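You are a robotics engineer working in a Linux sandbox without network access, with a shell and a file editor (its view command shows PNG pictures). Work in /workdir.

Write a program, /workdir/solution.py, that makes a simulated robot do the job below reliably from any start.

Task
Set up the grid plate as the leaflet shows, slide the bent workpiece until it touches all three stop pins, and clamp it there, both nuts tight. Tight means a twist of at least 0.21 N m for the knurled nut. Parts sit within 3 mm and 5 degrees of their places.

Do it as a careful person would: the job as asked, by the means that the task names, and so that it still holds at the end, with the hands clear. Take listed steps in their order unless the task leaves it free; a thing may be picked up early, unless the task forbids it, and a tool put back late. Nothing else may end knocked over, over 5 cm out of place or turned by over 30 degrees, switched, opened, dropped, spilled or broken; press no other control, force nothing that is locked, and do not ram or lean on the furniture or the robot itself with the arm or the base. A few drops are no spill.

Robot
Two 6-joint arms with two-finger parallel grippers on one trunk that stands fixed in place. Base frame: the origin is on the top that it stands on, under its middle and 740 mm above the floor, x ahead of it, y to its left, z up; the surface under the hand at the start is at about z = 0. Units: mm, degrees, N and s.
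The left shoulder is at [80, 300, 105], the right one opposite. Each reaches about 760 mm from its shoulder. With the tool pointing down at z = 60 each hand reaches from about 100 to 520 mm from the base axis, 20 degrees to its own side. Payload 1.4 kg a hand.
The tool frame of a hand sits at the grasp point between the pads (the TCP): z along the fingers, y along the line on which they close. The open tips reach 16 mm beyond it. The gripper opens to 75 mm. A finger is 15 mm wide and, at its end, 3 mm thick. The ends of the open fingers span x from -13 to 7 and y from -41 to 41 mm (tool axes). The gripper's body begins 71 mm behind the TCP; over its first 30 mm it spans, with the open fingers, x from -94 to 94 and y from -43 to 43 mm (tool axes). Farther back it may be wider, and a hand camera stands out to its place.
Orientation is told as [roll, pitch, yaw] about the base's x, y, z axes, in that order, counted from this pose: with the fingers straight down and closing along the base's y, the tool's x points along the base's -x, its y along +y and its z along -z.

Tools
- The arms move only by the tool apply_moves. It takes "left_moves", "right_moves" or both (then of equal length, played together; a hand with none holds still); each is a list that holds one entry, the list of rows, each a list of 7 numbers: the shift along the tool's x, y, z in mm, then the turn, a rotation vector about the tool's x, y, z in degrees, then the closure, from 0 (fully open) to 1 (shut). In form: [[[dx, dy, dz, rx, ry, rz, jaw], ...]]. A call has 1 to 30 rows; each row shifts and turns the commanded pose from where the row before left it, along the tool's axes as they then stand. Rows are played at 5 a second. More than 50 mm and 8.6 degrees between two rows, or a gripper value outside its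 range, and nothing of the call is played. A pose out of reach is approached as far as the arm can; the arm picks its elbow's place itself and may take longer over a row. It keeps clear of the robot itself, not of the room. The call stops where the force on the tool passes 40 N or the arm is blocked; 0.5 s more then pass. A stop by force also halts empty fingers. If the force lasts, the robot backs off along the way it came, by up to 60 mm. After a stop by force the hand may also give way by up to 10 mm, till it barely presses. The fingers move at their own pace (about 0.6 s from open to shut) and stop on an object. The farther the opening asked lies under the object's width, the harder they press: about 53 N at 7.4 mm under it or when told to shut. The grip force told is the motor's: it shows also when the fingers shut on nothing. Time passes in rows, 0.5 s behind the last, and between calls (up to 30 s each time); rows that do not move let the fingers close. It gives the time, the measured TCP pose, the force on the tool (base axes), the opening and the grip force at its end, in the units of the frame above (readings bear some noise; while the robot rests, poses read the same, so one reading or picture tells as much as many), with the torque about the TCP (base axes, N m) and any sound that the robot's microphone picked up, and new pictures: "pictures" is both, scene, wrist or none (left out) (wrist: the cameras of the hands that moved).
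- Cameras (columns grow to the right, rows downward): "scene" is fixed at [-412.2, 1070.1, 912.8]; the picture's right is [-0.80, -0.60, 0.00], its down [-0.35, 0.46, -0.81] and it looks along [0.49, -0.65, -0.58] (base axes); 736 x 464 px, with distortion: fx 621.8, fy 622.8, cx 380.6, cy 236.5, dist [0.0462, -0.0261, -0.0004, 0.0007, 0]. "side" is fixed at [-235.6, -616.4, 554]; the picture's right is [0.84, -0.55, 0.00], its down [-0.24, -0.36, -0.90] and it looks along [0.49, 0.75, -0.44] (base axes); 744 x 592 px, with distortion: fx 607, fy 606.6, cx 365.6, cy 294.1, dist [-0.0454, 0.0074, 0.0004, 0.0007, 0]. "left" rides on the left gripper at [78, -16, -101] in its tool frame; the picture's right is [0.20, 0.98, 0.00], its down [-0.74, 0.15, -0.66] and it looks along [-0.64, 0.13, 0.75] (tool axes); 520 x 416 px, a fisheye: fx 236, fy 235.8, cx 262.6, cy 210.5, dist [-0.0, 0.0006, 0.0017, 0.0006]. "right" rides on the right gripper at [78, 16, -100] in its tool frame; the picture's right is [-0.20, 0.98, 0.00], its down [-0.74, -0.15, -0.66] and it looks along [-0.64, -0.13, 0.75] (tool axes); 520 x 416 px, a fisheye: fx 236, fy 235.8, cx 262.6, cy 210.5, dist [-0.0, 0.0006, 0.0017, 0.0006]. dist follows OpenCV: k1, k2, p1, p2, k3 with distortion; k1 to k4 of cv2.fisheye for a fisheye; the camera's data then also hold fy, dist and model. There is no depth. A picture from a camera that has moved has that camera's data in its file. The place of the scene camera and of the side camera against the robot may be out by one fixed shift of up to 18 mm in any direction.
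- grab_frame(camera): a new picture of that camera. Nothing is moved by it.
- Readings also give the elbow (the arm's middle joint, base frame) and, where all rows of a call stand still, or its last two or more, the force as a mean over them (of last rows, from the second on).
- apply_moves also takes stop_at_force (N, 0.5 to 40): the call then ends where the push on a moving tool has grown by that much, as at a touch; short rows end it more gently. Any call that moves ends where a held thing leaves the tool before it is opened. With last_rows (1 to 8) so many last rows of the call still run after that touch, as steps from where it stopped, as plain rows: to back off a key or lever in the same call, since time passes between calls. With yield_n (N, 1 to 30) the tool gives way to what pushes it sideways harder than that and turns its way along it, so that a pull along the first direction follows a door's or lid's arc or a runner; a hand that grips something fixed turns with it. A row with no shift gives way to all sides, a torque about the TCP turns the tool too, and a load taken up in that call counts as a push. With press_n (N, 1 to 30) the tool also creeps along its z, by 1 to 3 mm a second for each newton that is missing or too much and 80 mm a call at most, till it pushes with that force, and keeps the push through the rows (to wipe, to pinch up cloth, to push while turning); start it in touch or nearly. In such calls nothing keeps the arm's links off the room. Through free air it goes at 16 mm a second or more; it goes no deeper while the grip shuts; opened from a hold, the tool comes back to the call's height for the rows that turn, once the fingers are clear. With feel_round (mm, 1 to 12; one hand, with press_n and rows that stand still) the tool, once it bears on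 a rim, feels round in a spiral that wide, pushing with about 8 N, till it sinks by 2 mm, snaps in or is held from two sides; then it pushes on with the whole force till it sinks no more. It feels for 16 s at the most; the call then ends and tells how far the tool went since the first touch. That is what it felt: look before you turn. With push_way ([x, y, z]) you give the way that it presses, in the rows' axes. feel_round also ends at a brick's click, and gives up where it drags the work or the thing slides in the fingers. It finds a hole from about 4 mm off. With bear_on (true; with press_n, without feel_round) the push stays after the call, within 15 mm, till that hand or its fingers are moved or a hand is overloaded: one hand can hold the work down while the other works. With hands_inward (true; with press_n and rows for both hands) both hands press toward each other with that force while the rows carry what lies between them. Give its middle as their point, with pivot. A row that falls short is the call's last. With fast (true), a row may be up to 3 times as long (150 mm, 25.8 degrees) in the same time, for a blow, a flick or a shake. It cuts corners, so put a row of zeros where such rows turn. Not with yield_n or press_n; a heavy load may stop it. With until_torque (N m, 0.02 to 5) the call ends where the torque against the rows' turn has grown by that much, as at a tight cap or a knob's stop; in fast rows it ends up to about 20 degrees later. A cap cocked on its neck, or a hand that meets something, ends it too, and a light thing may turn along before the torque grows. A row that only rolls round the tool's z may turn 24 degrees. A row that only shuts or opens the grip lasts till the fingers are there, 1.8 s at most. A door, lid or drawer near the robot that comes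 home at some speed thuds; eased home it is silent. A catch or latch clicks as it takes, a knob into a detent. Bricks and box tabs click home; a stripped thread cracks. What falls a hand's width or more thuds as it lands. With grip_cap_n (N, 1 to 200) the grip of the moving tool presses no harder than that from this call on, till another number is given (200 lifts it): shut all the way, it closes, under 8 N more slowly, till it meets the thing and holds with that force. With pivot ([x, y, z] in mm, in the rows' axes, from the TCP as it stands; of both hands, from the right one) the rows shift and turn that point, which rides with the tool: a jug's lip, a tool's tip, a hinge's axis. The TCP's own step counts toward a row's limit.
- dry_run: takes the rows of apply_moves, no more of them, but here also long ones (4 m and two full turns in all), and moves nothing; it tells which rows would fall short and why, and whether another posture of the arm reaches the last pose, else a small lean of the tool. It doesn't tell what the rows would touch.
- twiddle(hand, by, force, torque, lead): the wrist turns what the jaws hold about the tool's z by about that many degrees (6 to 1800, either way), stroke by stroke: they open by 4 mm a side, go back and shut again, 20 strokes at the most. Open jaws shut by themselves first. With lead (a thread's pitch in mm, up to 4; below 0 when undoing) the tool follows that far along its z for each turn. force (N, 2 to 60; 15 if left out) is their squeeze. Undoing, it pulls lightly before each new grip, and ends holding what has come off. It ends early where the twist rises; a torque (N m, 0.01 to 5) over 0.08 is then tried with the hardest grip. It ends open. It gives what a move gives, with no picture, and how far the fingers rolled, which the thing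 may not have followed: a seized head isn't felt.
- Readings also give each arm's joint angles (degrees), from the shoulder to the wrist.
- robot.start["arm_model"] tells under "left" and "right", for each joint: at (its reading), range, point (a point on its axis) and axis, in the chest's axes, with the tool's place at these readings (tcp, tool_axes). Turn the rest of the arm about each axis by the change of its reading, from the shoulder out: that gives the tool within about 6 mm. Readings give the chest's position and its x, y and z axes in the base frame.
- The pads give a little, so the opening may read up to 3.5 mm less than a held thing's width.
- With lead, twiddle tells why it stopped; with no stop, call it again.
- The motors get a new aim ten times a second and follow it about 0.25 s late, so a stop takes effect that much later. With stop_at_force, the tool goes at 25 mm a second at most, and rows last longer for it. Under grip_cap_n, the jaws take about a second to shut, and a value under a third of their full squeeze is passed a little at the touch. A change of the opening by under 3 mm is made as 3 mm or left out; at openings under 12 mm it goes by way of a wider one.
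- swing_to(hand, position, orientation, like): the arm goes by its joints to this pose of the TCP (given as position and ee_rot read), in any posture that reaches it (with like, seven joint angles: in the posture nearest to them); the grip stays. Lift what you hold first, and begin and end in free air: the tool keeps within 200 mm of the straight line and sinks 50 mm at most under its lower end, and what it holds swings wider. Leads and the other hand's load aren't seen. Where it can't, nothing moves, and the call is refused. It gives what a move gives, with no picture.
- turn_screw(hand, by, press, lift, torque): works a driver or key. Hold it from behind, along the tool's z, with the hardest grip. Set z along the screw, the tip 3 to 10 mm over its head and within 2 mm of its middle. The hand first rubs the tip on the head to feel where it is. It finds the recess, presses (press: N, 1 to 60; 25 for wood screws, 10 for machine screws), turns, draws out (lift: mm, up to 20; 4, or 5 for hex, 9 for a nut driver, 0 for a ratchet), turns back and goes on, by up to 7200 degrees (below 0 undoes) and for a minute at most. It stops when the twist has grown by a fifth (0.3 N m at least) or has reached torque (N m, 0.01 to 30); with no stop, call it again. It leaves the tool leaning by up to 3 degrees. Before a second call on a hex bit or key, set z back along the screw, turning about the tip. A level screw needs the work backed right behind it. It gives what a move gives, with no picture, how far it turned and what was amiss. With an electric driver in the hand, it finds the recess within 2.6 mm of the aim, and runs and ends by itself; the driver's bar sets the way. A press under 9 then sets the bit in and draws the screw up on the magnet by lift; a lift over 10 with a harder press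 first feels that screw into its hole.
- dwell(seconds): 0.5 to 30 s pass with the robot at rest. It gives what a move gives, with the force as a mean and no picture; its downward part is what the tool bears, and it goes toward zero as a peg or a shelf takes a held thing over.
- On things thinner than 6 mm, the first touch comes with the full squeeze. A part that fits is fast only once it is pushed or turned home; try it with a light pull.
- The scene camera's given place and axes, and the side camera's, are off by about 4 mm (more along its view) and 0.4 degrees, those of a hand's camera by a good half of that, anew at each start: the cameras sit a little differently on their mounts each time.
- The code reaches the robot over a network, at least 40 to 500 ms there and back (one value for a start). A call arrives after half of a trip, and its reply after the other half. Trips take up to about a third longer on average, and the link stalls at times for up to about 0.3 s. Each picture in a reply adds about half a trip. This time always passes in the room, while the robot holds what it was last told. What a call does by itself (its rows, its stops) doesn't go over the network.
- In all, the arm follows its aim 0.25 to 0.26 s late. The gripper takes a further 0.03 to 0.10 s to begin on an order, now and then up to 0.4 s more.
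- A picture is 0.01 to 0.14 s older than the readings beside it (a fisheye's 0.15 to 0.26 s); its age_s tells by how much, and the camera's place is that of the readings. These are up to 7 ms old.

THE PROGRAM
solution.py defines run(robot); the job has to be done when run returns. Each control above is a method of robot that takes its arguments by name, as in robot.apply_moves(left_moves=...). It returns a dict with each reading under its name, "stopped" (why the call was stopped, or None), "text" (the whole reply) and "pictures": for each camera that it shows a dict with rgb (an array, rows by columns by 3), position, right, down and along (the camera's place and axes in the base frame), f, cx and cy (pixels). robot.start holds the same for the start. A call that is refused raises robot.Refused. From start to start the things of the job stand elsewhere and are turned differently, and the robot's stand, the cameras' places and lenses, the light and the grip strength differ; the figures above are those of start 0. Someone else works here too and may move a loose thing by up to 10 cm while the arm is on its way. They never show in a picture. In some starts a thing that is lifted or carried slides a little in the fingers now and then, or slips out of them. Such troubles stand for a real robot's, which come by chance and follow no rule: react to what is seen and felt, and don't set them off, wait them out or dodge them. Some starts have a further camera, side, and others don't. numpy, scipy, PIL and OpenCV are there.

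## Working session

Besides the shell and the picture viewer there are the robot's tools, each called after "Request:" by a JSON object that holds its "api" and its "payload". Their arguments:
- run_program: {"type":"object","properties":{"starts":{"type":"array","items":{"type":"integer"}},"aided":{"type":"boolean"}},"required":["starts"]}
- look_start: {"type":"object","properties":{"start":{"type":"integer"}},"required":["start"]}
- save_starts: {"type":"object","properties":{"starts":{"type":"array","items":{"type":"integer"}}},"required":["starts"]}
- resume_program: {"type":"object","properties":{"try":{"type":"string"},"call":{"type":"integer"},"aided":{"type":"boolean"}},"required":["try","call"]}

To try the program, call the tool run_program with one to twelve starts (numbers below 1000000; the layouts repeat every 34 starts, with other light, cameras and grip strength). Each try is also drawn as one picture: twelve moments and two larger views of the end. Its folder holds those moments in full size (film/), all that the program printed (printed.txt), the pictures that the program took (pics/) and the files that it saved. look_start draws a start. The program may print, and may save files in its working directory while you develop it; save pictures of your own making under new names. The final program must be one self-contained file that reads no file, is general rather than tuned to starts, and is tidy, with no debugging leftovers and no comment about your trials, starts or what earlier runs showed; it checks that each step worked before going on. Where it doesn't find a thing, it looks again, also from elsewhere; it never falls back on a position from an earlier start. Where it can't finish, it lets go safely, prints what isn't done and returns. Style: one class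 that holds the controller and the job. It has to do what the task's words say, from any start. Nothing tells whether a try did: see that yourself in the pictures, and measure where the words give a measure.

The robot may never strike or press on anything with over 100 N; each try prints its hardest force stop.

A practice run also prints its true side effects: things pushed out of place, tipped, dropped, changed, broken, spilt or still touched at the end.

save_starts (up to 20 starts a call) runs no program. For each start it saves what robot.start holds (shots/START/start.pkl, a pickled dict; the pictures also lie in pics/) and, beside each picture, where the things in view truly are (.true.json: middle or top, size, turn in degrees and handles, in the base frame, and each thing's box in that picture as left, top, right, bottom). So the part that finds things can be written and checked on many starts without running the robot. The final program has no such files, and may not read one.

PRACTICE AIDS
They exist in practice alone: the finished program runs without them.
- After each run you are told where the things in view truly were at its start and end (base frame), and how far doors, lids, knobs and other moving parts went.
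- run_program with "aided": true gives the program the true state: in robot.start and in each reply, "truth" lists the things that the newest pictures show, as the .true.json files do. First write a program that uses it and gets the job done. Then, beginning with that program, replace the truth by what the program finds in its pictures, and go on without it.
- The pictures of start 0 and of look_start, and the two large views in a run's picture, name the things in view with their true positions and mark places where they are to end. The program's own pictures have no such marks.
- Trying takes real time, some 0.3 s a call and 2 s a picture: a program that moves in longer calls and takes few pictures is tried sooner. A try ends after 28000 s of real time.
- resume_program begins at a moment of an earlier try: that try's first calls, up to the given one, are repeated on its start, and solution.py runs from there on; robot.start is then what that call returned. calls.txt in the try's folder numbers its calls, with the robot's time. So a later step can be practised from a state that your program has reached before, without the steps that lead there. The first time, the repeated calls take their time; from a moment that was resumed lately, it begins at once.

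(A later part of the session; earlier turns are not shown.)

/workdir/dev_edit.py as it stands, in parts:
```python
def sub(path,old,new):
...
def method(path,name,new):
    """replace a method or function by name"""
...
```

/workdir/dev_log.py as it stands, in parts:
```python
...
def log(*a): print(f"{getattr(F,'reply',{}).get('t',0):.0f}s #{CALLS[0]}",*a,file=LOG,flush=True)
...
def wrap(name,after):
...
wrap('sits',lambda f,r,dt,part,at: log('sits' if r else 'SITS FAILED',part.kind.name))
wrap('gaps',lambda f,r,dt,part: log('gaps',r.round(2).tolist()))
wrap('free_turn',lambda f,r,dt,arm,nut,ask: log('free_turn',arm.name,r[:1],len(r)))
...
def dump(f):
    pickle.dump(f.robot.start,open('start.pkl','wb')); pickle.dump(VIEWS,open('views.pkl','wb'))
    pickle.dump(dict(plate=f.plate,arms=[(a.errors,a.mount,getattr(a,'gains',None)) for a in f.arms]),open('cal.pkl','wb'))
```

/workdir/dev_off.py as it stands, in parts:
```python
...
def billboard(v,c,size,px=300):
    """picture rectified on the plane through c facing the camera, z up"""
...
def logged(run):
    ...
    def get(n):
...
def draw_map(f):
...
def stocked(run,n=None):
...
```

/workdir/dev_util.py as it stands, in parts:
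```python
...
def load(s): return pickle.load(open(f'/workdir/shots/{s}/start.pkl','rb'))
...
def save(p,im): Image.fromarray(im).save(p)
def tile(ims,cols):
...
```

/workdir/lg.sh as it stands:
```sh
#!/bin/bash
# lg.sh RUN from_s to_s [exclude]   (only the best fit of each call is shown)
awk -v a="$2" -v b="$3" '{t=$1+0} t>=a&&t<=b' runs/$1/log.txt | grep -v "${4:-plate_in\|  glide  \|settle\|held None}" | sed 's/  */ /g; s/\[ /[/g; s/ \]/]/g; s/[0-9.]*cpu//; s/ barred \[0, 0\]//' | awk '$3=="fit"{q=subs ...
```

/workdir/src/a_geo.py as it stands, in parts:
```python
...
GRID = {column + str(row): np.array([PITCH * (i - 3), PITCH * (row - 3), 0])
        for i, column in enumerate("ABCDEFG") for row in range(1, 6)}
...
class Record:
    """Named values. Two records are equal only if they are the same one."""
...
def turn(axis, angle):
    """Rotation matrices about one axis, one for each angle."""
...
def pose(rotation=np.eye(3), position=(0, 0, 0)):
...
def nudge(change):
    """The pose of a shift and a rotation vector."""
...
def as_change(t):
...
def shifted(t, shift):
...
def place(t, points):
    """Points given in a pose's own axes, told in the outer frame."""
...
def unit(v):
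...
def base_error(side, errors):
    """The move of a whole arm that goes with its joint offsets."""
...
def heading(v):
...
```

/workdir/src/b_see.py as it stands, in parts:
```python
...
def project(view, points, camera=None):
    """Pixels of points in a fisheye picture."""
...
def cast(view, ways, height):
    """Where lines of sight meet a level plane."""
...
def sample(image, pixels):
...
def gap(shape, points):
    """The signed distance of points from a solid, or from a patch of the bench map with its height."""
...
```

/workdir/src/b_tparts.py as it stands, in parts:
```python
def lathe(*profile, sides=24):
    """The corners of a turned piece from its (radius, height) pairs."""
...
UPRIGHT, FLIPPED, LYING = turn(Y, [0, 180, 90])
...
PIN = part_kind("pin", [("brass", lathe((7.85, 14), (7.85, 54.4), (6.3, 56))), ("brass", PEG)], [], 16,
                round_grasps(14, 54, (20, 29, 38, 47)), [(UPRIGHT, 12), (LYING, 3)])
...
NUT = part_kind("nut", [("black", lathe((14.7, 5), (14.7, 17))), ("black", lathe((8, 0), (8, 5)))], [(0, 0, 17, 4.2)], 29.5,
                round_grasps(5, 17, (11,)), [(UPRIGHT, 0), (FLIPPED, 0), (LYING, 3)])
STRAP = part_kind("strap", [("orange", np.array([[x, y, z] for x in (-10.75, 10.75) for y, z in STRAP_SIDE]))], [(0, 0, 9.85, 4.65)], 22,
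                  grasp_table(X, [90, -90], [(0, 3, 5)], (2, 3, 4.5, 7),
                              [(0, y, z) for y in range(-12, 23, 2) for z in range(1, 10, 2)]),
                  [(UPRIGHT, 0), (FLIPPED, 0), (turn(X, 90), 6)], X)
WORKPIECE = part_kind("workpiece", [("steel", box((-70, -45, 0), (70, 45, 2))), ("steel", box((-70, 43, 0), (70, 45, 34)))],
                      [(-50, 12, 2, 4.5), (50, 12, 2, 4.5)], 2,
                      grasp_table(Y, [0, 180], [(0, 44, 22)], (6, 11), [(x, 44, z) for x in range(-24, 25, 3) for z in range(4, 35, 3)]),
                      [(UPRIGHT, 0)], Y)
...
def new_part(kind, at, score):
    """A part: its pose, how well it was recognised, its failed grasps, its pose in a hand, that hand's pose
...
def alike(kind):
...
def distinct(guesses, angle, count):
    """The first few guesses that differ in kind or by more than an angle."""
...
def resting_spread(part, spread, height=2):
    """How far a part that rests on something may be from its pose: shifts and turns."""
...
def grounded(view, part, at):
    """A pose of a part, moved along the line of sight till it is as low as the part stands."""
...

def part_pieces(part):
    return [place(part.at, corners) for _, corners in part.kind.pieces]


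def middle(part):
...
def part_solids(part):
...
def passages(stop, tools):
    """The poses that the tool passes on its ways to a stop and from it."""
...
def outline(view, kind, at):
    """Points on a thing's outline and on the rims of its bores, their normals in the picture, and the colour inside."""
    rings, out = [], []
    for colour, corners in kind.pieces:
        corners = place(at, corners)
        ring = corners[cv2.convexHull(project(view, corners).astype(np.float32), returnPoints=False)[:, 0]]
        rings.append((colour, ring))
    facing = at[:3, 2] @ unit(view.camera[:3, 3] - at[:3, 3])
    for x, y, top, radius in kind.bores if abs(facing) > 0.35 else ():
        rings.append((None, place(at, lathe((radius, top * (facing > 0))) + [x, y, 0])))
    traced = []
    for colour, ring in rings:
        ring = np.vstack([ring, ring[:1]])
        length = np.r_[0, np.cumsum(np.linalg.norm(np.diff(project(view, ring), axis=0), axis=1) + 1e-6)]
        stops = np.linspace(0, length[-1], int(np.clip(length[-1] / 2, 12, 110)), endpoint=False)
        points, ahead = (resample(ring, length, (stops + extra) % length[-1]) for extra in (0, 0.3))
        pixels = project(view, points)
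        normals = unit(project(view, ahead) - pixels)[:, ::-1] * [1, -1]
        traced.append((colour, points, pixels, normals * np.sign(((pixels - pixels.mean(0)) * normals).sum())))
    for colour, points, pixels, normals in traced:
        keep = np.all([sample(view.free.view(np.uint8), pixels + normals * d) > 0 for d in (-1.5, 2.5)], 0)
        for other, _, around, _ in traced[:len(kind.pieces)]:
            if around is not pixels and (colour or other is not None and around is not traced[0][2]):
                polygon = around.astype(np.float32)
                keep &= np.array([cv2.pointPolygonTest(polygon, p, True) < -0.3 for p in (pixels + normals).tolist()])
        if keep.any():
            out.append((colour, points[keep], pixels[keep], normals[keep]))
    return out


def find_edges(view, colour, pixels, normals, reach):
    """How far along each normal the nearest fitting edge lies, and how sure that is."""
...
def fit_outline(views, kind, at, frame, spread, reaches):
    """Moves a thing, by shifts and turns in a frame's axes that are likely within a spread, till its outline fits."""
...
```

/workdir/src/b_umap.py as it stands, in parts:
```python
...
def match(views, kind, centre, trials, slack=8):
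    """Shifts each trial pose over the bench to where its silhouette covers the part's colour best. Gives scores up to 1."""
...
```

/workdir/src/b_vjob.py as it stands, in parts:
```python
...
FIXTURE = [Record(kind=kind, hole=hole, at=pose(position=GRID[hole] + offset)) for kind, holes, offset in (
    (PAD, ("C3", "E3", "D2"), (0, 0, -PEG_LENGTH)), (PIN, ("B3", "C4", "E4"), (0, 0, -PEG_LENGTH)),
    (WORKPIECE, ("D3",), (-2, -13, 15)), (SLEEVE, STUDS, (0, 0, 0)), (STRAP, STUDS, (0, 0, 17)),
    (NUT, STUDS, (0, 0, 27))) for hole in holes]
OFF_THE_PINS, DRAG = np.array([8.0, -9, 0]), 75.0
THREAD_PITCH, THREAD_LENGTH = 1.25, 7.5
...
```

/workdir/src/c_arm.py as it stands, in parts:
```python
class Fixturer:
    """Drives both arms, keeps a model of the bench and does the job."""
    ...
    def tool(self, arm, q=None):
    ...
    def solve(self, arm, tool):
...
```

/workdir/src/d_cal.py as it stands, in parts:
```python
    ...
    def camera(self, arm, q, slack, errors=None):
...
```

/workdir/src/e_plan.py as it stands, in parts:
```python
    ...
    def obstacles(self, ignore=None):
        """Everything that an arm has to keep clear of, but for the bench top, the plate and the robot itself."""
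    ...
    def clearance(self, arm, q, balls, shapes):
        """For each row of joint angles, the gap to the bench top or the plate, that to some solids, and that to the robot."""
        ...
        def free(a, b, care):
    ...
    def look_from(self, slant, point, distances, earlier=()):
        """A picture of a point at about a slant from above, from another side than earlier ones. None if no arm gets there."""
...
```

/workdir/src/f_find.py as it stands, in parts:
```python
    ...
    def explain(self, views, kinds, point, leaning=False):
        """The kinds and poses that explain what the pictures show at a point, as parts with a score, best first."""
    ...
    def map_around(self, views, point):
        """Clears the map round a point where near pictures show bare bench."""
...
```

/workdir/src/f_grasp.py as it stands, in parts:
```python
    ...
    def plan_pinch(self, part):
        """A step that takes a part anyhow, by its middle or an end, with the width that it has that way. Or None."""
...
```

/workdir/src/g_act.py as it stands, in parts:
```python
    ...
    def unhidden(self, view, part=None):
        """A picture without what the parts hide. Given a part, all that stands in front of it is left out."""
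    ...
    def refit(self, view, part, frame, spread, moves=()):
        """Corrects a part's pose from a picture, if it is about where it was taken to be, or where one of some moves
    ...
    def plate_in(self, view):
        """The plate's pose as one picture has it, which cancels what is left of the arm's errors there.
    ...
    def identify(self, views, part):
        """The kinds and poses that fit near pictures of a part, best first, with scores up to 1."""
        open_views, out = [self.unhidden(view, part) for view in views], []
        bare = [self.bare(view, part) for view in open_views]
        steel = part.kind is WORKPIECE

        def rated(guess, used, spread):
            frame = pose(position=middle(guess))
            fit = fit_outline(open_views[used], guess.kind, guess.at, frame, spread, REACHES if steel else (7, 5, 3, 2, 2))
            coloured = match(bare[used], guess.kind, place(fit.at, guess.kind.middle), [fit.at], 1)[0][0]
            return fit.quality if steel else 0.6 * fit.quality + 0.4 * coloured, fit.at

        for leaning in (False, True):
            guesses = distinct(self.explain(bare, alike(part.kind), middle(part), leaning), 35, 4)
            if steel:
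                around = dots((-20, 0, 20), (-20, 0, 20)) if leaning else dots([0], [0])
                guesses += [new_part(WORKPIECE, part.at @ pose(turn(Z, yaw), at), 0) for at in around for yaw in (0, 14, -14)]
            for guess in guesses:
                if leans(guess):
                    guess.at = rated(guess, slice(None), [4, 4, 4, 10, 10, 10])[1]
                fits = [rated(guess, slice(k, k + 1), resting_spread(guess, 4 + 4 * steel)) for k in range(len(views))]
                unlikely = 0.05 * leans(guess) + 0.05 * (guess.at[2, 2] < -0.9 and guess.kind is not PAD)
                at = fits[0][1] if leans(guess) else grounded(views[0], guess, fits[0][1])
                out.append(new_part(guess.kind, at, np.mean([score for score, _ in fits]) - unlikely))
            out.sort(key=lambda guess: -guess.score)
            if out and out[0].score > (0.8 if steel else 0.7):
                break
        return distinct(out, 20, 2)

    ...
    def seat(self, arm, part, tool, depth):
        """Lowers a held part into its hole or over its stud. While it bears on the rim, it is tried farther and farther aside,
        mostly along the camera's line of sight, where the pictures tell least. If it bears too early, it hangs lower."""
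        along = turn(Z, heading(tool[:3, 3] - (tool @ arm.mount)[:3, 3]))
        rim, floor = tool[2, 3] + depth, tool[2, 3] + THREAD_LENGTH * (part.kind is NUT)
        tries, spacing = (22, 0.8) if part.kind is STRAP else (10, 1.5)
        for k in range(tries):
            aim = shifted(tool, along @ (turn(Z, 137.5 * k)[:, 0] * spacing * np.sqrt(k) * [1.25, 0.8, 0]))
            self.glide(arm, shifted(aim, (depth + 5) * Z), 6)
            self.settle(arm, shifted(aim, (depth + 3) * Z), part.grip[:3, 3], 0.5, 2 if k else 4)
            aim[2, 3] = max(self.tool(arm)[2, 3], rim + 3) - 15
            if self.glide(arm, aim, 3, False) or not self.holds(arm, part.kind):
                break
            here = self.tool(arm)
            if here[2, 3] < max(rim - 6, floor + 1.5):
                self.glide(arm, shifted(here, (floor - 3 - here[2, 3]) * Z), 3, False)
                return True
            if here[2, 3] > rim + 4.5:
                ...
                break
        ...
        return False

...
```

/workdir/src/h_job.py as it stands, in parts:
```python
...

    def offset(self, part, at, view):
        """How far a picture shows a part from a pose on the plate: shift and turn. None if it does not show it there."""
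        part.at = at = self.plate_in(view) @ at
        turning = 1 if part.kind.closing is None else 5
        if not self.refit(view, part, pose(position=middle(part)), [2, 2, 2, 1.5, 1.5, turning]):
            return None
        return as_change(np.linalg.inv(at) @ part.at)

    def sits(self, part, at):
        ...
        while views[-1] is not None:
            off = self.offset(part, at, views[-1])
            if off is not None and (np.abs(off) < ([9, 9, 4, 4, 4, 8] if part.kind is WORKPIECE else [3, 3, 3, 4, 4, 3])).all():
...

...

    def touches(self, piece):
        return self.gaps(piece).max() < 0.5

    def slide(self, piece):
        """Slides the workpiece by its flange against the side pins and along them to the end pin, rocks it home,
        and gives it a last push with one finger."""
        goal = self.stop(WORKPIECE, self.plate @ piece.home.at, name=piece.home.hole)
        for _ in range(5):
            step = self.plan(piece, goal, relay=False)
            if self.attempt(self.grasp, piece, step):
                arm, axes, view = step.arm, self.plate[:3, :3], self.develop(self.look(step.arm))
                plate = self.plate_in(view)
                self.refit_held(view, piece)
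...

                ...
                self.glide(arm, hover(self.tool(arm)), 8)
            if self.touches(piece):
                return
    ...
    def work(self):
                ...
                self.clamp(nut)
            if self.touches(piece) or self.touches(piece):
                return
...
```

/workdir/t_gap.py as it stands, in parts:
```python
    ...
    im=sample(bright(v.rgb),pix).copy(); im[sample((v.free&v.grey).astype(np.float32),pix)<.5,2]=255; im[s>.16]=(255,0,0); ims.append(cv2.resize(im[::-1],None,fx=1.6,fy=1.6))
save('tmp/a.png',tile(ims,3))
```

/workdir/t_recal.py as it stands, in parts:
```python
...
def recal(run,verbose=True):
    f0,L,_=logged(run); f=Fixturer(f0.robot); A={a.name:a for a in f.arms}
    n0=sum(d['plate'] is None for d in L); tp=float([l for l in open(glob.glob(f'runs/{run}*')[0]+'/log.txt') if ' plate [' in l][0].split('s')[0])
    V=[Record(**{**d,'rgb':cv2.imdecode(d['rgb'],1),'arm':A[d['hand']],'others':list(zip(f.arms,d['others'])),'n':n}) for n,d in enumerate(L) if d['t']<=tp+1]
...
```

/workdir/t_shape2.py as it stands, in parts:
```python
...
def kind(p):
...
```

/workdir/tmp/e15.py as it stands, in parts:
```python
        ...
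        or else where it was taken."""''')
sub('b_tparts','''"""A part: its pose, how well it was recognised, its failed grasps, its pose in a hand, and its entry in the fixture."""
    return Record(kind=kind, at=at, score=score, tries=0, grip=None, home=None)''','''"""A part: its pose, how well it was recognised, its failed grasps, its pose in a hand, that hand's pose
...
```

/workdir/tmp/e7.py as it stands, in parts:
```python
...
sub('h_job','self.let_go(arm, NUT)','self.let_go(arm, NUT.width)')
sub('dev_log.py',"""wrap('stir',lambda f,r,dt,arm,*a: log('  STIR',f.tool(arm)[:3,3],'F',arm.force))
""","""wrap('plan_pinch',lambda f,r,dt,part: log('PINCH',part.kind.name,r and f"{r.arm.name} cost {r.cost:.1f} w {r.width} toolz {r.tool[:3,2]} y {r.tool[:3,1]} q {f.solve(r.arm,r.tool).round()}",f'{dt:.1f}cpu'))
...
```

```bash
cd /workdir && cat > t_flip.py <<'E'
from dev_off import *
import re
S=[]
for run in sorted(glob.glob('runs/026*')+glob.glob('runs/030*')+glob.glob('runs/033*')):
    if run.endswith('start30'): continue
    seen=set()
    for l in open(run+'/log.txt'):
        m=re.search(r'identify \[([\d, ]+)\] nut ([\d.]+) \[([^]]*)\] t(0|180) ',l)
        if m:
            for n in map(int,m[1].split(',')):
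                if n not in seen: seen.add(n); S.append((run[5:],n,np.array(m[3].split(),float),int(m[4]),float(m[2])))
print(len(S)); out=[]; ims=[]; cur=None
for run,n,c,t,sc in S:
    if run!=cur: f,L,get=logged(run); cur=run
    v=get(n); v.arm.errors=L[n]['errors']; v=get(n)
    out.append((run,n,c,t,Record(**{k:x for k,x in vars(v).items() if k not in('arm','others','fits')}).__dict__))
    if t: 
        im,to,off=billboard(v,c,50,200); im=im.copy(); cv2.putText(im,f'{run[1:].replace("_start"," ")} v{n}',(3,12),0,.45,(255,255,0)); ims.append(im)
pickle.dump([(r,n,c,t) for r,n,c,t,_ in out],open('tmp/nuts.pkl','wb'))
save('tmp/a.png',tile(ims,8))
E
python t_flip.py
```

```text
92
```

View /workdir/tmp/a.png

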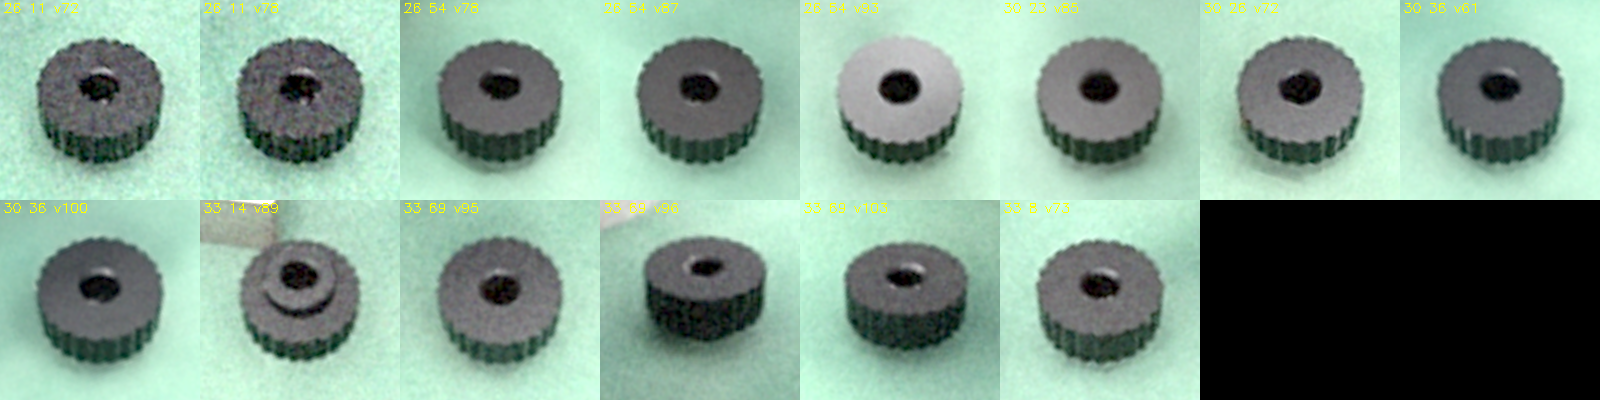

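```bash
cd /workdir && cat > t_flip2.py <<'E'
from dev_off import *
S=pickle.load(open('tmp/nuts.pkl','rb')); cur=None; R=[]
for run,n,c,t in S:
    if run!=cur: f,L,get=logged(run); cur=run
    for a in f.arms:
        if a.name==L[n]['hand']: a.errors=L[n]['errors']; a.base=base_error(a.side,a.errors)
    v=get(n); row=[]
    slant=np.degrees(np.arccos(-unit(c-v.camera[:3,3])[2]))
    for st,_ in NUT.stances[:2]:
        z=place(st,NUT.middle)[2]; at=shifted(st,(cast(v,c-v.camera[:3,3],z)-place(st,NUT.middle))*[1,1,0])
        g=new_part(NUT,at,0); fit=fit_outline([v],NUT,at,pose(position=middle(g)),resting_spread(g,4),(7,5,3,2,2))
        col=match([v],NUT,place(fit.at,NUT.middle),[fit.at],1)[0][0]
        o=outline(v,NUT,fit.at); qs=[]
        for colour,points,pix,nor in o:
            off,sure=find_edges(v,colour,pix,nor,2); qs.append((colour is None,np.sum(np.sqrt(sure)*(np.abs(off)<1)),len(off)))
        b=[q[1]/q[2] for q in qs if q[0]]
        # darkness of the bore's middle and of the collar's near side
        top=17*(fit.at[2,2]>0); L_=cv2.GaussianBlur(v.light,(0,0),.6)
        face=np.median(sample(L_,project(v,place(fit.at,lathe((11.5,17 if top else 5))))))
        bore=np.mean(sample(L_,project(v,place(fit.at,lathe((2.2,top))))))
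        row+=[fit.quality,col,b[0] if b else 0,face-bore,fit.change[2]]
    R.append([slant,*row]); 
    if t or (run,n)==('033_start14',89): print(run,n,np.round(R[-1],2))
R=np.array(R); print('mean',R.mean(0)); print('std',R.std(0)); d=R[:,4]-R[:,9]; print('bore dark diff',np.sort(d).round(2)); d=R[:,3]-R[:,8]; print('bore q diff',np.sort(d).round(2))
E
python t_flip2.py
```

```text
026_start11 72 [37.71  0.89  0.59  0.58  1.28  0.15  0.97  0.63  0.    0.3   2.8 ]
026_start11 78 [36.98  0.9   0.6   0.55  1.36 -0.01  0.95  0.65  0.    0.33  2.61]
026_start54 78 [39.52  0.72  0.59  0.5   1.47  0.49  0.89  0.63  0.    0.33  1.92]
026_start54 87 [34.49  0.89  0.58  0.64  1.37  0.44  0.91  0.62  0.    0.48  2.74]
026_start54 93 [31.14  0.93  0.65  0.5   2.12  2.39  0.97  0.71  0.    1.24  2.49]
030_start23 85 [34.42  0.91  0.6   0.75  1.84  1.88  0.97  0.66  0.    0.87  2.92]
030_start26 72 [32.34  0.91  0.6   0.36  1.67  0.71  0.97  0.66  0.    0.82  2.85]
030_start36 61 [37.04  0.9   0.61  0.58  1.43  0.78  0.96  0.66  0.    0.39  3.03]
030_start36 100 [35.42  0.88  0.56  0.7   1.36  0.33  0.88  0.59  0.    0.38  2.84]
033_start14 89 [31.32  0.89  0.46  0.5   0.83 -2.21  0.96  0.51  0.    1.62 -0.16]
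033_start69 95 [30.98  0.94  0.59  0.8   1.5  -0.17  0.98  0.63  0.    0.6   2.47]
033_start69 96 [55.95  0.89  0.59  0.73  1.43  0.73  0.86  0.61  0.   -0.05  3.32]
033_start69 103 [51.29  0.69  0.47  0.81  1.43 -0.42  0.88  0.5   0.   -0.08  1.88]
033_start8 73 [39.8   0.93  0.58  0.45  1.65  0.22  1.    0.63  0.    0.22  2.65]
mean [46.67  0.89  0.61  0.72  1.48  0.86  0.83  0.64  0.    0.3   2.29]
std [14.44  0.06  0.04  0.18  0.39  1.17  0.17  0.05  0.    0.52  1.15]
bore dark diff [-0.79 -0.02  0.64  0.66  0.8   0.82  0.83  0.84  0.85  0.86  0.87  0.88  0.88  0.89  0.89  0.89  0.9   0.9   0.91  0.92  0.93  0.94  0.94  0.95  0.97  0.97  0.97  0.98  0.98
  0.98  0.99  0.99  1.    1.    1.02  1.02  1.02  1.03  1.03  1.04  1.05  1.06  1.07  1.08  1.08  1.09  1.1   1.12  1.13  1.14  1.18  1.19  1.19  1.21  1.22  1.23  1.25  1.25
  1.26  1.28  1.3   1.31  1.31  1.32  1.33  1.34  1.34  1.35  1.38  1.41  1.43  1.43  1.44  1.47  1.48  1.49  1.49  1.51  1.53  1.54  1.57  1.7   1.76  1.79  1.81  1.82  1.82
  1.95  2.03  2.25  2.28  2.36]
bore q diff [0.31 0.31 0.35 0.36 0.38 0.4  0.45 0.45 0.5  0.5  0.5  0.5  0.5  0.5  0.55 0.55 0.55 0.55 0.56 0.58 0.58 0.58 0.58 0.58 0.6  0.62 0.64 0.64 0.64 0.64 0.64 0.64 0.64 0.64 0.64
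 0.67 0.67 0.67 0.67 0.69 0.7  0.7  0.7  0.7  0.73 0.73 0.73 0.73 0.73 0.75 0.75 0.79 0.79 0.79 0.8  0.8  0.8  0.8  0.8  0.8  0.8  0.81 0.82 0.82 0.83 0.86 0.86 0.86 0.86 0.87
 0.87 0.88 0.9  0.9  0.9  0.93 0.93 0.93 0.93 0.93 0.93 0.93 1.   1.   1.   1.   1.   1.   1.   1.   1.   1.  ]
```

```bash
cd /workdir && cat > tmp/e18.py <<'E'
from dev_edit import *
sub('b_tparts','''        for other, _, around, _ in traced[:len(kind.pieces)]:
            if around is not pixels and (colour or other is not None and around is not traced[0][2]):
''','''        for _, _, around, _ in traced[:len(kind.pieces)] if colour else traced[1:2] * (kind is WORKPIECE):
            if around is not pixels:
''')
E
PYTHONPATH=. python tmp/e18.py; cat >> t_flip2.py <<'E'
d=.6*(R[:,1]-R[:,6])+.4*(R[:,2]-R[:,7]); print('score diff',np.sort(d).round(2))
E
python t_flip2.py
```

```text
026_start11 72 [37.71  0.85  0.56  0.5   1.28  1.08  0.89  0.64  0.38  0.31  2.35]
026_start11 78 [36.98  0.86  0.6   0.47  1.35  0.32  0.83  0.64  0.4   0.33  2.96]
026_start54 78 [39.52  0.72  0.57  0.67  1.48  1.34  0.66  0.63  0.2   0.38  2.14]
026_start54 87 [34.49  0.85  0.56  0.56  1.37  1.26  0.82  0.61  0.41  0.49  3.08]
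026_start54 93 [31.14  0.93  0.63  0.28  2.13  3.46  0.8   0.71  0.32  1.28  2.37]
030_start23 85 [34.42  0.84  0.59  0.42  1.85  2.47  0.83  0.66  0.21  0.88  2.61]
030_start26 72 [32.34  0.85  0.57  0.26  1.67  2.15  0.83  0.65  0.3   0.82  3.19]
030_start36 61 [37.04  0.77  0.6   0.33  1.44  1.5   0.84  0.65  0.24  0.39  2.94]
030_start36 100 [35.42  0.83  0.55  0.5   1.36  1.06  0.73  0.59  0.09  0.38  3.04]
033_start14 89 [31.32  0.82  0.46  0.26  0.83 -2.4   0.95  0.49  0.79  1.62  0.92]
033_start69 95 [30.98  0.87  0.57  0.47  1.5   1.09  0.86  0.63  0.21  0.61  2.33]
033_start69 96 [55.95  0.89  0.59  0.73  1.43  0.73  0.77  0.58  0.3  -0.05  4.24]
033_start69 103 [51.29  0.69  0.47  0.81  1.43 -0.42  0.82  0.5   0.5  -0.08  2.22]
033_start8 73 [39.8   0.93  0.56  0.71  1.65  1.03  0.87  0.62  0.31  0.22  2.83]
mean [46.67  0.86  0.61  0.62  1.49  1.28  0.74  0.64  0.31  0.3   2.58]
std [14.44  0.05  0.05  0.23  0.39  1.32  0.13  0.05  0.18  0.53  1.27]
bore dark diff [-0.79 -0.07  0.64  0.65  0.8   0.8   0.83  0.83  0.84  0.85  0.85  0.87  0.88  0.88  0.88  0.9   0.91  0.91  0.92  0.92  0.92  0.92  0.94  0.95  0.96  0.96  0.97  0.97  0.98
  0.99  1.    1.    1.    1.01  1.02  1.02  1.02  1.02  1.04  1.05  1.05  1.05  1.07  1.08  1.08  1.08  1.1   1.1   1.12  1.14  1.19  1.19  1.19  1.22  1.23  1.24  1.25  1.26
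  1.28  1.28  1.29  1.31  1.31  1.32  1.33  1.34  1.35  1.37  1.38  1.41  1.43  1.43  1.44  1.46  1.49  1.49  1.49  1.51  1.53  1.55  1.57  1.7   1.79  1.82  1.82  1.82  1.83
  1.96  2.03  2.25  2.29  2.36]
bore q diff [-0.53 -0.2  -0.17 -0.11 -0.08 -0.08 -0.07 -0.06 -0.05 -0.05 -0.03 -0.03 -0.03 -0.02 -0.01  0.    0.01  0.01  0.01  0.02  0.05  0.07  0.09  0.1   0.11  0.12  0.12  0.12  0.14
  0.14  0.14  0.16  0.17  0.18  0.18  0.18  0.19  0.19  0.19  0.2   0.21  0.21  0.22  0.23  0.24  0.24  0.25  0.26  0.26  0.26  0.26  0.28  0.29  0.29  0.3   0.31  0.32  0.34
  0.35  0.35  0.39  0.4   0.4   0.41  0.43  0.43  0.45  0.47  0.47  0.47  0.5   0.51  0.55  0.57  0.58  0.64  0.69  0.79  0.79  0.79  0.8   0.81  0.86  0.86  0.86  0.93  0.93
  1.    1.    1.    1.    1.  ]
score diff [-0.09 -0.09 -0.06 -0.06 -0.04 -0.03 -0.03 -0.02 -0.02 -0.02 -0.02 -0.02 -0.02 -0.02 -0.02 -0.01 -0.01 -0.01 -0.01 -0.01 -0.   -0.   -0.   -0.    0.    0.    0.    0.01  0.01
  0.01  0.01  0.01  0.01  0.01  0.01  0.02  0.02  0.02  0.02  0.02  0.02  0.02  0.03  0.03  0.03  0.03  0.04  0.04  0.04  0.04  0.05  0.05  0.05  0.05  0.05  0.06  0.07  0.07
  0.07  0.07  0.07  0.07  0.07  0.08  0.08  0.08  0.08  0.09  0.09  0.09  0.1   0.1   0.11  0.12  0.14  0.15  0.16  0.16  0.17  0.17  0.18  0.21  0.21  0.22  0.22  0.22  0.22
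  0.22  0.23  0.24  0.26  0.26]
```

```bash
cd /workdir && cat > tmp/e19.py <<'E'
from dev_edit import *
sub('b_tparts','''        for _, _, around, _ in traced[:len(kind.pieces)] if colour else traced[1:2] * (kind is WORKPIECE):
            if around is not pixels:
''','''        for _, _, around, _ in traced[not colour:len(kind.pieces)]:
            if around is not pixels:
''')
sub('b_tparts','''def part_pieces(part):''','''def way_up(view, nut, at):
    """A standing nut's true pose. Its outline is the same either way up, but a collar on top lifts its dark bore."""
    def brightness(at):
        upright = at[2, 2] > 0
        return sample(view.light, project(view, place(at, lathe((2.2, 17 * upright))))).mean() - 0.2 * upright

    return min((at, grounded(view, nut, at @ pose(FLIPPED, 22 * Z))), key=brightness)


def part_pieces(part):''')
sub('g_act','''                out.append(new_part(guess.kind, at, np.mean(''','''                if guess.kind is NUT and abs(at[2, 2]) > 0.99:
                    at = way_up(views[0], guess, at)
                out.append(new_part(guess.kind, at, np.mean(''')
E
PYTHONPATH=. python tmp/e19.py; cat > t_flip3.py <<'E'
from dev_off import *
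S=pickle.load(open('tmp/nuts.pkl','rb')); cur=None; n0=0
for run,n,c,t in S:
    if run!=cur: f,L,get=logged(run); cur=run; f.ground[:]=True
    for a in f.arms:
        if a.name==L[n]['hand']: a.errors=L[n]['errors']; a.base=base_error(a.side,a.errors)
    v=get(n); slant=np.degrees(np.arccos(-unit(c-v.camera[:3,3])[2]))
    p=new_part(NUT,pose(position=c*[1,1,0]),1); f.parts=[p]
    g=f.identify([v],p)
    if not g or g[0].kind is not NUT or g[0].at[2,2]<.9 or g[0].score<.6: print(run,n,round(slant),[(x.kind.name,round(x.score,2),round(x.at[2,2],1)) for x in g])
    elif slant<45: n0+=1; print('.' if len(g)<2 or g[0].score>max(.62,g[1].score+.11) else 'o',end='')
print(n0)
E
python t_flip3.py
```

```text
......o..o.026_start3 103 59 []
...026_start54 83 33 [('sleeve', np.float64(0.5), np.float64(0.5)), ('sleeve', np.float64(0.5), np.float64(-0.0))]
....o.o......o.030_start36 107 35 [('nut', np.float64(0.66), np.float64(-0.8)), ('nut', np.float64(0.65), np.float64(0.9))]
.o..033_start14 89 31 [('nut', np.float64(0.75), np.float64(-1.0)), ('nut', np.float64(0.58), np.float64(0.0))]
.....o033_start69 96 56 [('nut', np.float64(0.58), np.float64(1.0)), ('sleeve', np.float64(0.47), np.float64(-0.0))]
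....033_start8 74 63 [('nut', np.float64(0.55), np.float64(0.0)), ('nut', np.float64(0.52), np.float64(1.0))]
....47
```

```bash
cd /workdir && python show.py 026_start54 83c && cp tmp/a.png tmp/a1.png && python show.py 030_start36 107c && cp tmp/a.png tmp/a2.png && python show.py 033_start8 74c && cp tmp/a.png tmp/a3.png && python show.py 026_start3 103c && python - <<'E'
import cv2,numpy as np
cv2.imwrite('/workdir/tmp/a.png',np.hstack([cv2.imread(f'/workdir/tmp/a{k}.png') for k in ('1','2','3','')]))
E
grep -h "identify \[83" runs/026_start54/log.txt | cut -c1-200;  grep -h "identify \[107" runs/030_start36/log.txt | cut -c1-200; grep -h "identify \[73" runs/033_start8/log.txt | cut -c1-200
```

```text
787s #621  identify [83] nut 0.78 [ 125.1 -229.6   11. ] t0 y0 | nut 0.74 [ 122.5 -231.3    6. ] t180 y180 0.3cpu
791s #623  identify [83, 84] nut 0.79 [ 125.1 -229.6   11. ] t0 y-0 | nut 0.58 [ 125.3 -228.9   14.7] t90 y-165 0.5cpu
913s #465  identify [107] nut 0.74 [ 238.  -458.5   11. ] t0 y0 | nut 0.59 [ 237.4 -458.8   14.7] t90 y-10 0.2cpu
636s #369  identify [73] nut 0.80 [ 270.3 -114.2    6. ] t180 y180 | nut 0.79 [ 266.1 -114.    11. ] t0 y-0 0.3cpu
642s #371  identify [73, 74] nut 0.73 [ 266.1 -114.    11. ] t0 y-0 | nut 0.66 [ 270.3 -114.2    6. ] t180 y180 0.4cpu
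```

View /workdir/tmp/a.png

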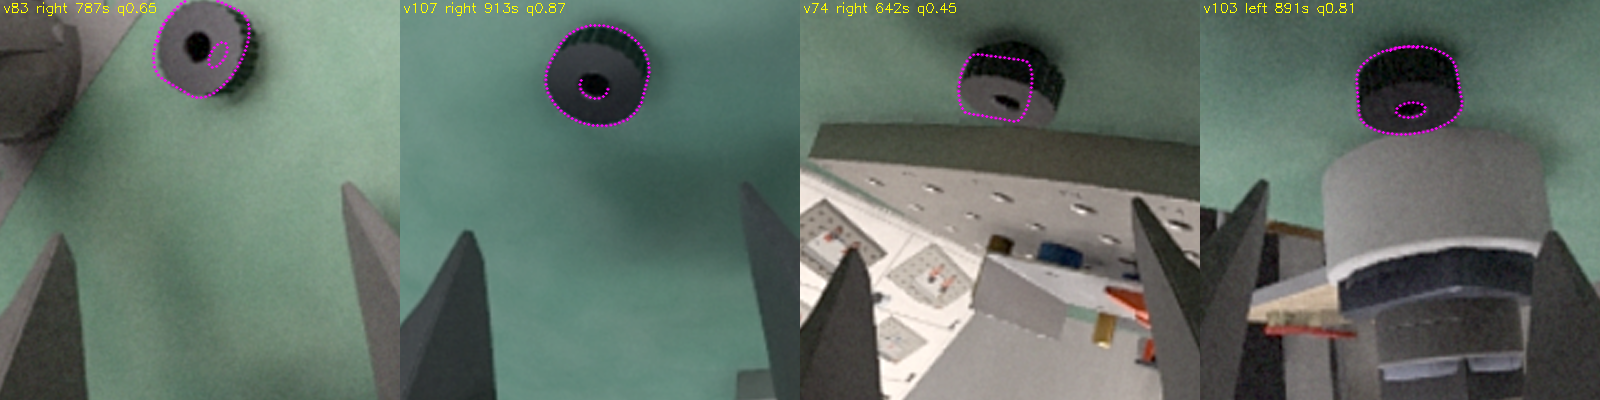

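```bash
cd /workdir && cat > t_flip4.py <<'E'
from dev_off import *
for run,n,c in (('026_start54',83,(125.1,-229.6,0)),('030_start36',107,(238,-458.5,0)),('033_start69',95,(34,101,0))):
    f,L,get=logged(run); f.ground[:]=True
    for a in f.arms:
        if a.name==L[n]['hand']: a.errors=L[n]['errors']; a.base=base_error(a.side,a.errors)
    v=get(n); p=new_part(NUT,pose(position=c),1); f.parts=[p]
    bare=[f.bare(f.unhidden(v,p),p)]; print(run,bare[0].free.mean(),sample(bare[0].free.astype(np.float32),project(v,middle(p)[None])))
    G=list(f.explain(bare,alike(NUT),middle(p)))
    print([(x.kind.name,round(float(x.score),2),round(float(x.at[2,2]),1)) for x in distinct(G,35,9)])
    print([(x.kind.name,round(float(x.score),2),round(float(x.at[2,2]),1)) for x in f.identify([v],p)])
E
python t_flip4.py
```

```text
026_start54 0.43342732988165683 [1.]
[('sleeve', 0.75, 1.0), ('sleeve', 0.72, 0.0), ('sleeve', 0.61, 0.0), ('nut', 0.6, 0.0), ('nut', 0.6, -1.0), ('sleeve', 0.59, 0.0), ('nut', 0.59, 0.0), ('nut', 0.57, 1.0), ('sleeve', 0.55, 0.0)]
[('sleeve', 0.5, 0.5), ('sleeve', 0.5, -0.0)]
030_start36 0.592293823964497 [1.]
[('nut', 0.58, -1.0), ('nut', 0.57, 0.0), ('nut', 0.56, 0.0), ('nut', 0.55, 0.0), ('nut', 0.55, 0.0), ('nut', 0.55, 1.0), ('sleeve', 0.5, 1.0), ('sleeve', 0.46, 0.0), ('nut', 0.46, 0.0)]
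[('nut', 0.66, -0.8), ('nut', 0.65, 0.9)]
033_start69 0.4032035872781065 [1.]
[('nut', 0.65, -1.0), ('nut', 0.63, 0.0), ('nut', 0.62, 0.0), ('nut', 0.6, 0.0), ('nut', 0.59, 0.0), ('nut', 0.59, 1.0), ('nut', 0.55, 0.0), ('nut', 0.55, 0.0), ('sleeve', 0.44, 1.0)]
[('nut', 0.79, 1.0), ('nut', 0.68, -0.0)]
```

```bash
cd /workdir && cat > tmp/e20.py <<'E'
from dev_edit import *
sub('g_act','''            guesses = distinct(self.explain(bare, alike(part.kind), middle(part), leaning), 35, 4)
''','''            ranked = list(self.explain(bare, alike(part.kind), middle(part), leaning))
            standing = distinct([guess for guess in ranked if guess.at[2, 2] > 0.99], 180, 2)
            guesses = list(dict.fromkeys(distinct(ranked, 35, 4) + standing))
''')
sub('g_act','max(rim - 6, floor + 1.5)','max(rim - 6, (rim + floor) / 2)')
method('h_job','offset','''    def offset(self, part, at, view):
        """How far a picture shows a part from a pose: shift and turn. None if it does not show it there."""
        part.at = at
        turning = 1 if part.kind.closing is None else 5
        if not self.refit(view, part, pose(position=middle(part)), [2, 2, 2, 1.5, 1.5, turning]):
            return None
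        return as_change(np.linalg.inv(at) @ part.at)
''')
sub('h_job','off = self.offset(part, at, views[-1])','off = self.offset(part, self.plate_in(views[-1]) @ at, views[-1])')
method('h_job','gaps','''    def gaps(self, piece, view):
        """The workpiece's gaps to the three pins. None unless the picture shows both it and the plate's holes."""
        at, plate = np.linalg.inv(self.plate) @ piece.at, self.plate_in(view)
        off = None if plate is self.plate else self.offset(piece, plate @ at, view)
        piece.at = self.plate @ at @ nudge(np.zeros(6) if off is None else off)
        pins = [GRID[entry.hole] + 16 * Z for entry in FIXTURE if entry.kind is PIN]
        return None if off is None else gap(part_solids(piece)[0], place(self.plate, np.array(pins))) - PIN.width / 2
''')
method('h_job','touches','''    def touches(self, piece):
        """Whether the workpiece is seen at all three pins. A narrow gap has to show in two pictures to count."""
        views, widest = [], []
        for slant in (0, 20, 20, 30):
            view = self.look_from(slant, place(self.plate, np.array([-15.0, -5, 17])), (205, 260), views)
            gaps = view and self.gaps(piece, view)
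            views += filter(None, [view])
            widest += [] if gaps is None else [gaps.max()]
            if len(widest) == 2 or widest and not TOUCH < widest[0] < 2:
                break
        return min(widest, default=np.inf) < TOUCH
''')
sub('h_job','if self.touches(piece) or self.touches(piece):','if self.touches(piece):')
sub('b_vjob','OFF_THE_PINS, DRAG = np.array([8.0, -9, 0]), 75.0','OFF_THE_PINS, TOUCH, DRAG = np.array([8.0, -9, 0]), 0.5, 75.0')
sub('dev_log.py',"wrap('gaps',lambda f,r,dt,part: log('gaps',r.round(2).tolist()))","wrap('gaps',lambda f,r,dt,part,v: log('gaps',v.n,r is not None and r.round(2).tolist()))")
sub('dev_log.py',"    pickle.dump(dict(plate=f.plate,","    pickle.dump([vars(s) for s in f.furniture],open('furn.pkl','wb'))\n    pickle.dump(dict(plate=f.plate,")
E
PYTHONPATH=. python tmp/e20.py; python t_flip3.py; sed -n 100,130p src/f_find.py; cat t_maps.py; W=220 ./lg.sh 033_start75 750 935 | grep -v "fit v"
```

```text
......o..o.026_start3 103 59 []
........o.o......o...o..033_start14 89 31 [('nut', np.float64(0.75), np.float64(-1.0)), ('nut', np.float64(0.58), np.float64(0.0))]
..........033_start8 74 63 [('nut', np.float64(0.55), np.float64(0.0)), ('nut', np.float64(0.52), np.float64(1.0))]
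....49

    def map_bench(self, views):
        """Finds where the bench is clear, the leaflet, the rack, the bin, and the ground on which parts can be."""
        low, high = (overhead(views, CELLS + level * Z, ("mat", "white", "black", "brass")) for level in LEVELS)
        self.clear = np.minimum(low["mat"], high["mat"]) > SOME_MAT
        known = footprint(FEET + [self.plate_solid()], 8)
        self.leaflet = find_leaflet((low["mat"] > SOME_MAT) | known, low["white"]) or self.leaflet
        self.rack = find_rack(ramp(high["black"], 0.55, 0.95) * ~known) or self.rack
        self.bin = grown(opened(low["brass"] > 0.5, 32), 24) & ~self.clear
        self.known = footprint(FEET + [self.plate_solid()] + self.rack + self.leaflet, 12)
        large = [island for island, _, length in islands(opened(~self.clear & ~self.known, 8)) if length > 260]
        self.ground = ~grown(np.any(large + [self.bin], 0), 12) & ~footprint(FEET + self.leaflet, 6)

    def map_around(self, views, point):
        """Clears the map round a point where near pictures show bare bench."""
        cells = cells_near(point, 130)
        seen = np.all([overhead(views, cells + level * Z, ["mat"])["mat"] > SOME_MAT for level in LEVELS], 0)
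        columns, rows = ((cells[seen, :2] - MAP_LOW) / CELL).round().astype(int).T
        self.clear[rows, columns] = True
        self.map_clutter()

    def map_clutter(self, height=CLUTTER_HEIGHT):
        """Takes all that is neither clear nor known for an obstacle."""
        self.known |= footprint([shape for part in self.parts for shape in part_solids(part)], 14)
        rest = opened(~self.clear & ~self.known, 4)
        self.furniture = self.leaflet + self.rack + [patch(rest, height), patch(self.bin, BIN_HEIGHT)]
exec(open('/workdir/dev_off.py').read())
_bf=best_fit; S=[]
def best_fit(*a): r=_bf(*a); S.append(round(float(r[1]),2)); return r
ims=[]
for run in sys.argv[1:]:
    s=int(run.split('start')[1]); S.clear(); f,L,get=stocked(run); T=[t for t in all_truth(s) if 'leaf' in t['name']][0]
    ft=f.leaflet and place(f.leaflet[0].at,np.array([-56,0,-160.]))+96.5*unit(f.leaflet[0].at[:3,0]*(X+Y))
    print(run,S,'leaf',np.round(ft[:2]-T['centre'][:2]) if len(ft) else None,'rack',f.rack and f.rack[0].at[:2,3],judge(f.parts,s).split('||')[1],[w for w in judge(f.parts,s).split('||')[0].split('MISS:')[1:]] and 'MISS '+str([w[:28] for w in judge(f.parts,s).split('MISS:')[1:]]))
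    ims.append(draw_map(f))
save('tmp/a.png',tile(ims,3))
750s #365 offset 77 [0.3 -0.5 0.7 0.4 0.1 0.]
750s #365 sits sleeve
750s #365 === installed sleeve E1
761s #368 identify [78] strap 0.88 [-18.9 -212.5 5.1] t0 y59 | strap 0.69 [-18. -212.8 5.] t0 y-121 
777s #387 plan strap None barred [2, 12] 
777s #405 PINCH strap left cost 7.1 w 59 toolz [-0.4 -0.5 -0.8] y [0.8 -0.6 0.] q [-95. 36. -4. -64. -22. -28.] 
793s #409 apply_moves | left hand out of reach, approached as far as the arm can: row 4 (row 4: the arm would meet the robot's body; short by 9.0 mm and 0.0 degrees) left joints allow a turn about the tool's z of: [90.0,
794s #409 glide out of reach [7.4 -1.7 47.4] F [1.5 2.1 8.1] w 74.9
797s #410 grasp False w 74.9 False
811s #414 identify [80] strap 0.88 [454.7 -391. 5.1] t0 y-11 | strap 0.68 [454.2 -390.8 5.2] t179 y170 
811s #414 plan strap right cost 11.8 stop None [451.4 -407. 0.1] axis [-0. -0. 1.] toolz [0. -0.1 -1.] q [-5. 32. 1. -34. -7. 99.] skew 15 barred [4, 27] 
820s #420 grasp True w 21.4 [3.5 -0.6 19.2]
822s #421 plan strap held right cost 4.4 stop C1 [178.1 -31.3 39.] axis [0. 0. 1.] toolz [-0.1 -0. -1.] q [54. 18. 12. -25. 7. -53.] skew 0 barred [4, 27] 
835s #429 SEAT strap 1 lean 8 (0.1,-0.2>-12.5)
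835s #429 put C1 grip [2.1 0. 19.1]
839s #432 offset 83 [-0.5 0.2 1.3 0.2 -0.6 -0.5]
839s #432 sits strap
839s #432 === installed strap C1
852s #435 identify [84] strap 0.89 [-19.4 -213.1 5.] t0 y59 | strap 0.77 [-18.7 -213.2 5.1] t179 y-122 
852s #435 plan strap None barred [4, 27] 
869s #557 PINCH strap None 
902s #560 identify [85] strap 0.89 [-19. -212.4 5.] t0 y59 | strap 0.77 [-18.4 -212.5 5.1] t179 y-122 
902s #560 plan strap None barred [40, 111] 
918s #565 PINCH strap None 
932s #568 identify [86] strap 0.89 [-18.9 -212.6 5.] t0 y59 | strap 0.77 [-18.3 -212.7 5.1] t179 y-122 
932s #568 plan strap None barred [42, 112] 
932s #568 PINCH strap None 
935s #570 identify [87] strap 0.89 [-19.1 -212.9 5.] t0 y59 | strap 0.76 [-18.4 -213. 5.1] t179 y-122 
935s #570 plan strap None barred [42, 112] 
935s #570 PINCH strap None 
```

```bash
cd /workdir && cat > t_near3.py <<'E'
from dev_off import *
f,L,get=stocked('033_start75')
p=[p for p in f.parts if p.kind is STRAP and p.at[0,3]<50][0]; print(middle(p),heading(p.at[:3,0]))
p.at=pose(turn(Z,59),(-19,-212.6,5))@pose(position=-STRAP.middle)
f.map_around([get(78),get(84)],middle(p))
S=[]
def barred(s,arm,hand,stop,tool):
    q=s.solve(arm,passages(stop,tool)); S.append((arm.name,q[2].round(),s.clearance(arm,q,hand,s.obstacles(p)).min(1).round(),tool[:3,2].round(2).tolist(),place(np.linalg.inv(p.at),place(tool,13*Z)).round())); return True
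Fixturer.barred=barred
f.plan_pinch(p); print(len(S))
for s in S[:25]: print(*s)
m=draw_map(f); save('tmp/a.png',cv2.resize(m[150:,200:350],None,fx=5,fy=5,interpolation=cv2.INTER_NEAREST))
E
python t_near3.py
```

```text
[ -22.09 -216.74    4.93] 59.99999999999999
120
right [110. -22.  58. -33.   3. -40.] [ 2. 26.  4.] [-0.02, -0.07, -1.0] [ 1. 16.  5.]
right [102. -18.  57. -32.   8. -42.] [ 1. 36.  3.] [-0.09, -0.15, -0.98] [ 1. 16.  5.]
right [115. -28.  60. -34.  -1. -45.] [ 2. 24.  0.] [0.01, 0.03, -1.0] [ 1. 16.  5.]
right [113. -30.  61. -33.  -1. -53.] [ 2. 29. -2.] [0.02, 0.03, -1.0] [ 1. 16.  5.]
right [107. -24.  59. -33.   4. -47.] [ 2. 33. -2.] [-0.03, -0.06, -1.0] [ 1. 16.  5.]
right [106. -15.  56. -32.   7. -35.] [ 1. 28.  1.] [-0.06, -0.16, -0.98] [ 1. 16.  5.]
right [ 98. -11.  55. -31.  11. -37.] [ 1. 39.  1.] [-0.14, -0.24, -0.96] [ 1. 16.  5.]
right [113. -20.  57. -34.   3. -33.] [ 2. 25. -3.] [-0.01, -0.07, -1.0] [ 1. 17.  5.]
right [ 88.  -1.  54. -30.  17. -34.] [ 1. 19.  6.] [-0.3, -0.36, -0.88] [ 1. 16.  6.]
right [ 91.  -8.  56. -31.  15. -38.] [ 2. 29.  2.] [-0.24, -0.29, -0.93] [ 1. 16.  6.]
left [-96.  34.  -0. -69. -15. -18.] [ 1. 11. 12.] [-0.31, -0.53, -0.79] [-1. 16.  8.]
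left [-97.  38. -10. -58. -13. -19.] [ 1. 26.  5.] [-0.26, -0.46, -0.85] [-1. 16.  7.]
right [117. -27.  59. -35.  -0. -37.] [ 2. 25. -7.] [0.01, 0.03, -1.0] [ 1. 17.  5.]
right [ 94. -14.  57. -32.  12. -43.] [ 2. 39. -2.] [-0.18, -0.21, -0.96] [ 1. 16.  5.]
right [122. -33.  62. -35.  -5. -42.] [ 1. 27. -5.] [0.02, 0.14, -0.99] [ 1. 17.  5.]
right [110. -13.  54. -32.   6. -29.] [ 2. 25. -5.] [-0.03, -0.17, -0.98] [ 1. 17.  5.]
right [121. -34.  62. -34.  -5. -51.] [ 1. 23. -5.] [0.05, 0.13, -0.99] [ 1. 16.  5.]
right [ 85.   6.  51. -28.  20. -30.] [ 2. 10.  9.] [-0.36, -0.43, -0.83] [ 1. 16.  6.]
right [137. -34.  62. -33.   7.  53.] [ 1. 22. -3.] [-0.14, -0.02, -0.99] [-1. 17.  5.]
left [-96.  40. -13. -54. -18. -29.] [ 1. 25.  4.] [-0.34, -0.41, -0.85] [-1. 16.  7.]
right [120. -34.  62. -32.  -6. -60.] [ 1. 26. -7.] [0.07, 0.12, -0.99] [ 1. 16.  5.]
right [104. -26.  60. -32.   4. -54.] [ 2. 37. -8.] [-0.04, -0.05, -1.0] [ 1. 16.  5.]
left [-98.  43. -21. -47. -10. -19.] [ 1. 40. -1.] [-0.22, -0.38, -0.9] [-1. 16.  7.]
right [ 99. -21.  59. -32.   8. -48.] [ 2. 41. -6.] [-0.11, -0.13, -0.98] [ 1. 16.  5.]
left [-99.  37.  -8. -60.  -7.  -9.] [ 2. 25. -0.] [-0.18, -0.5, -0.85] [-1. 16.  7.]
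```

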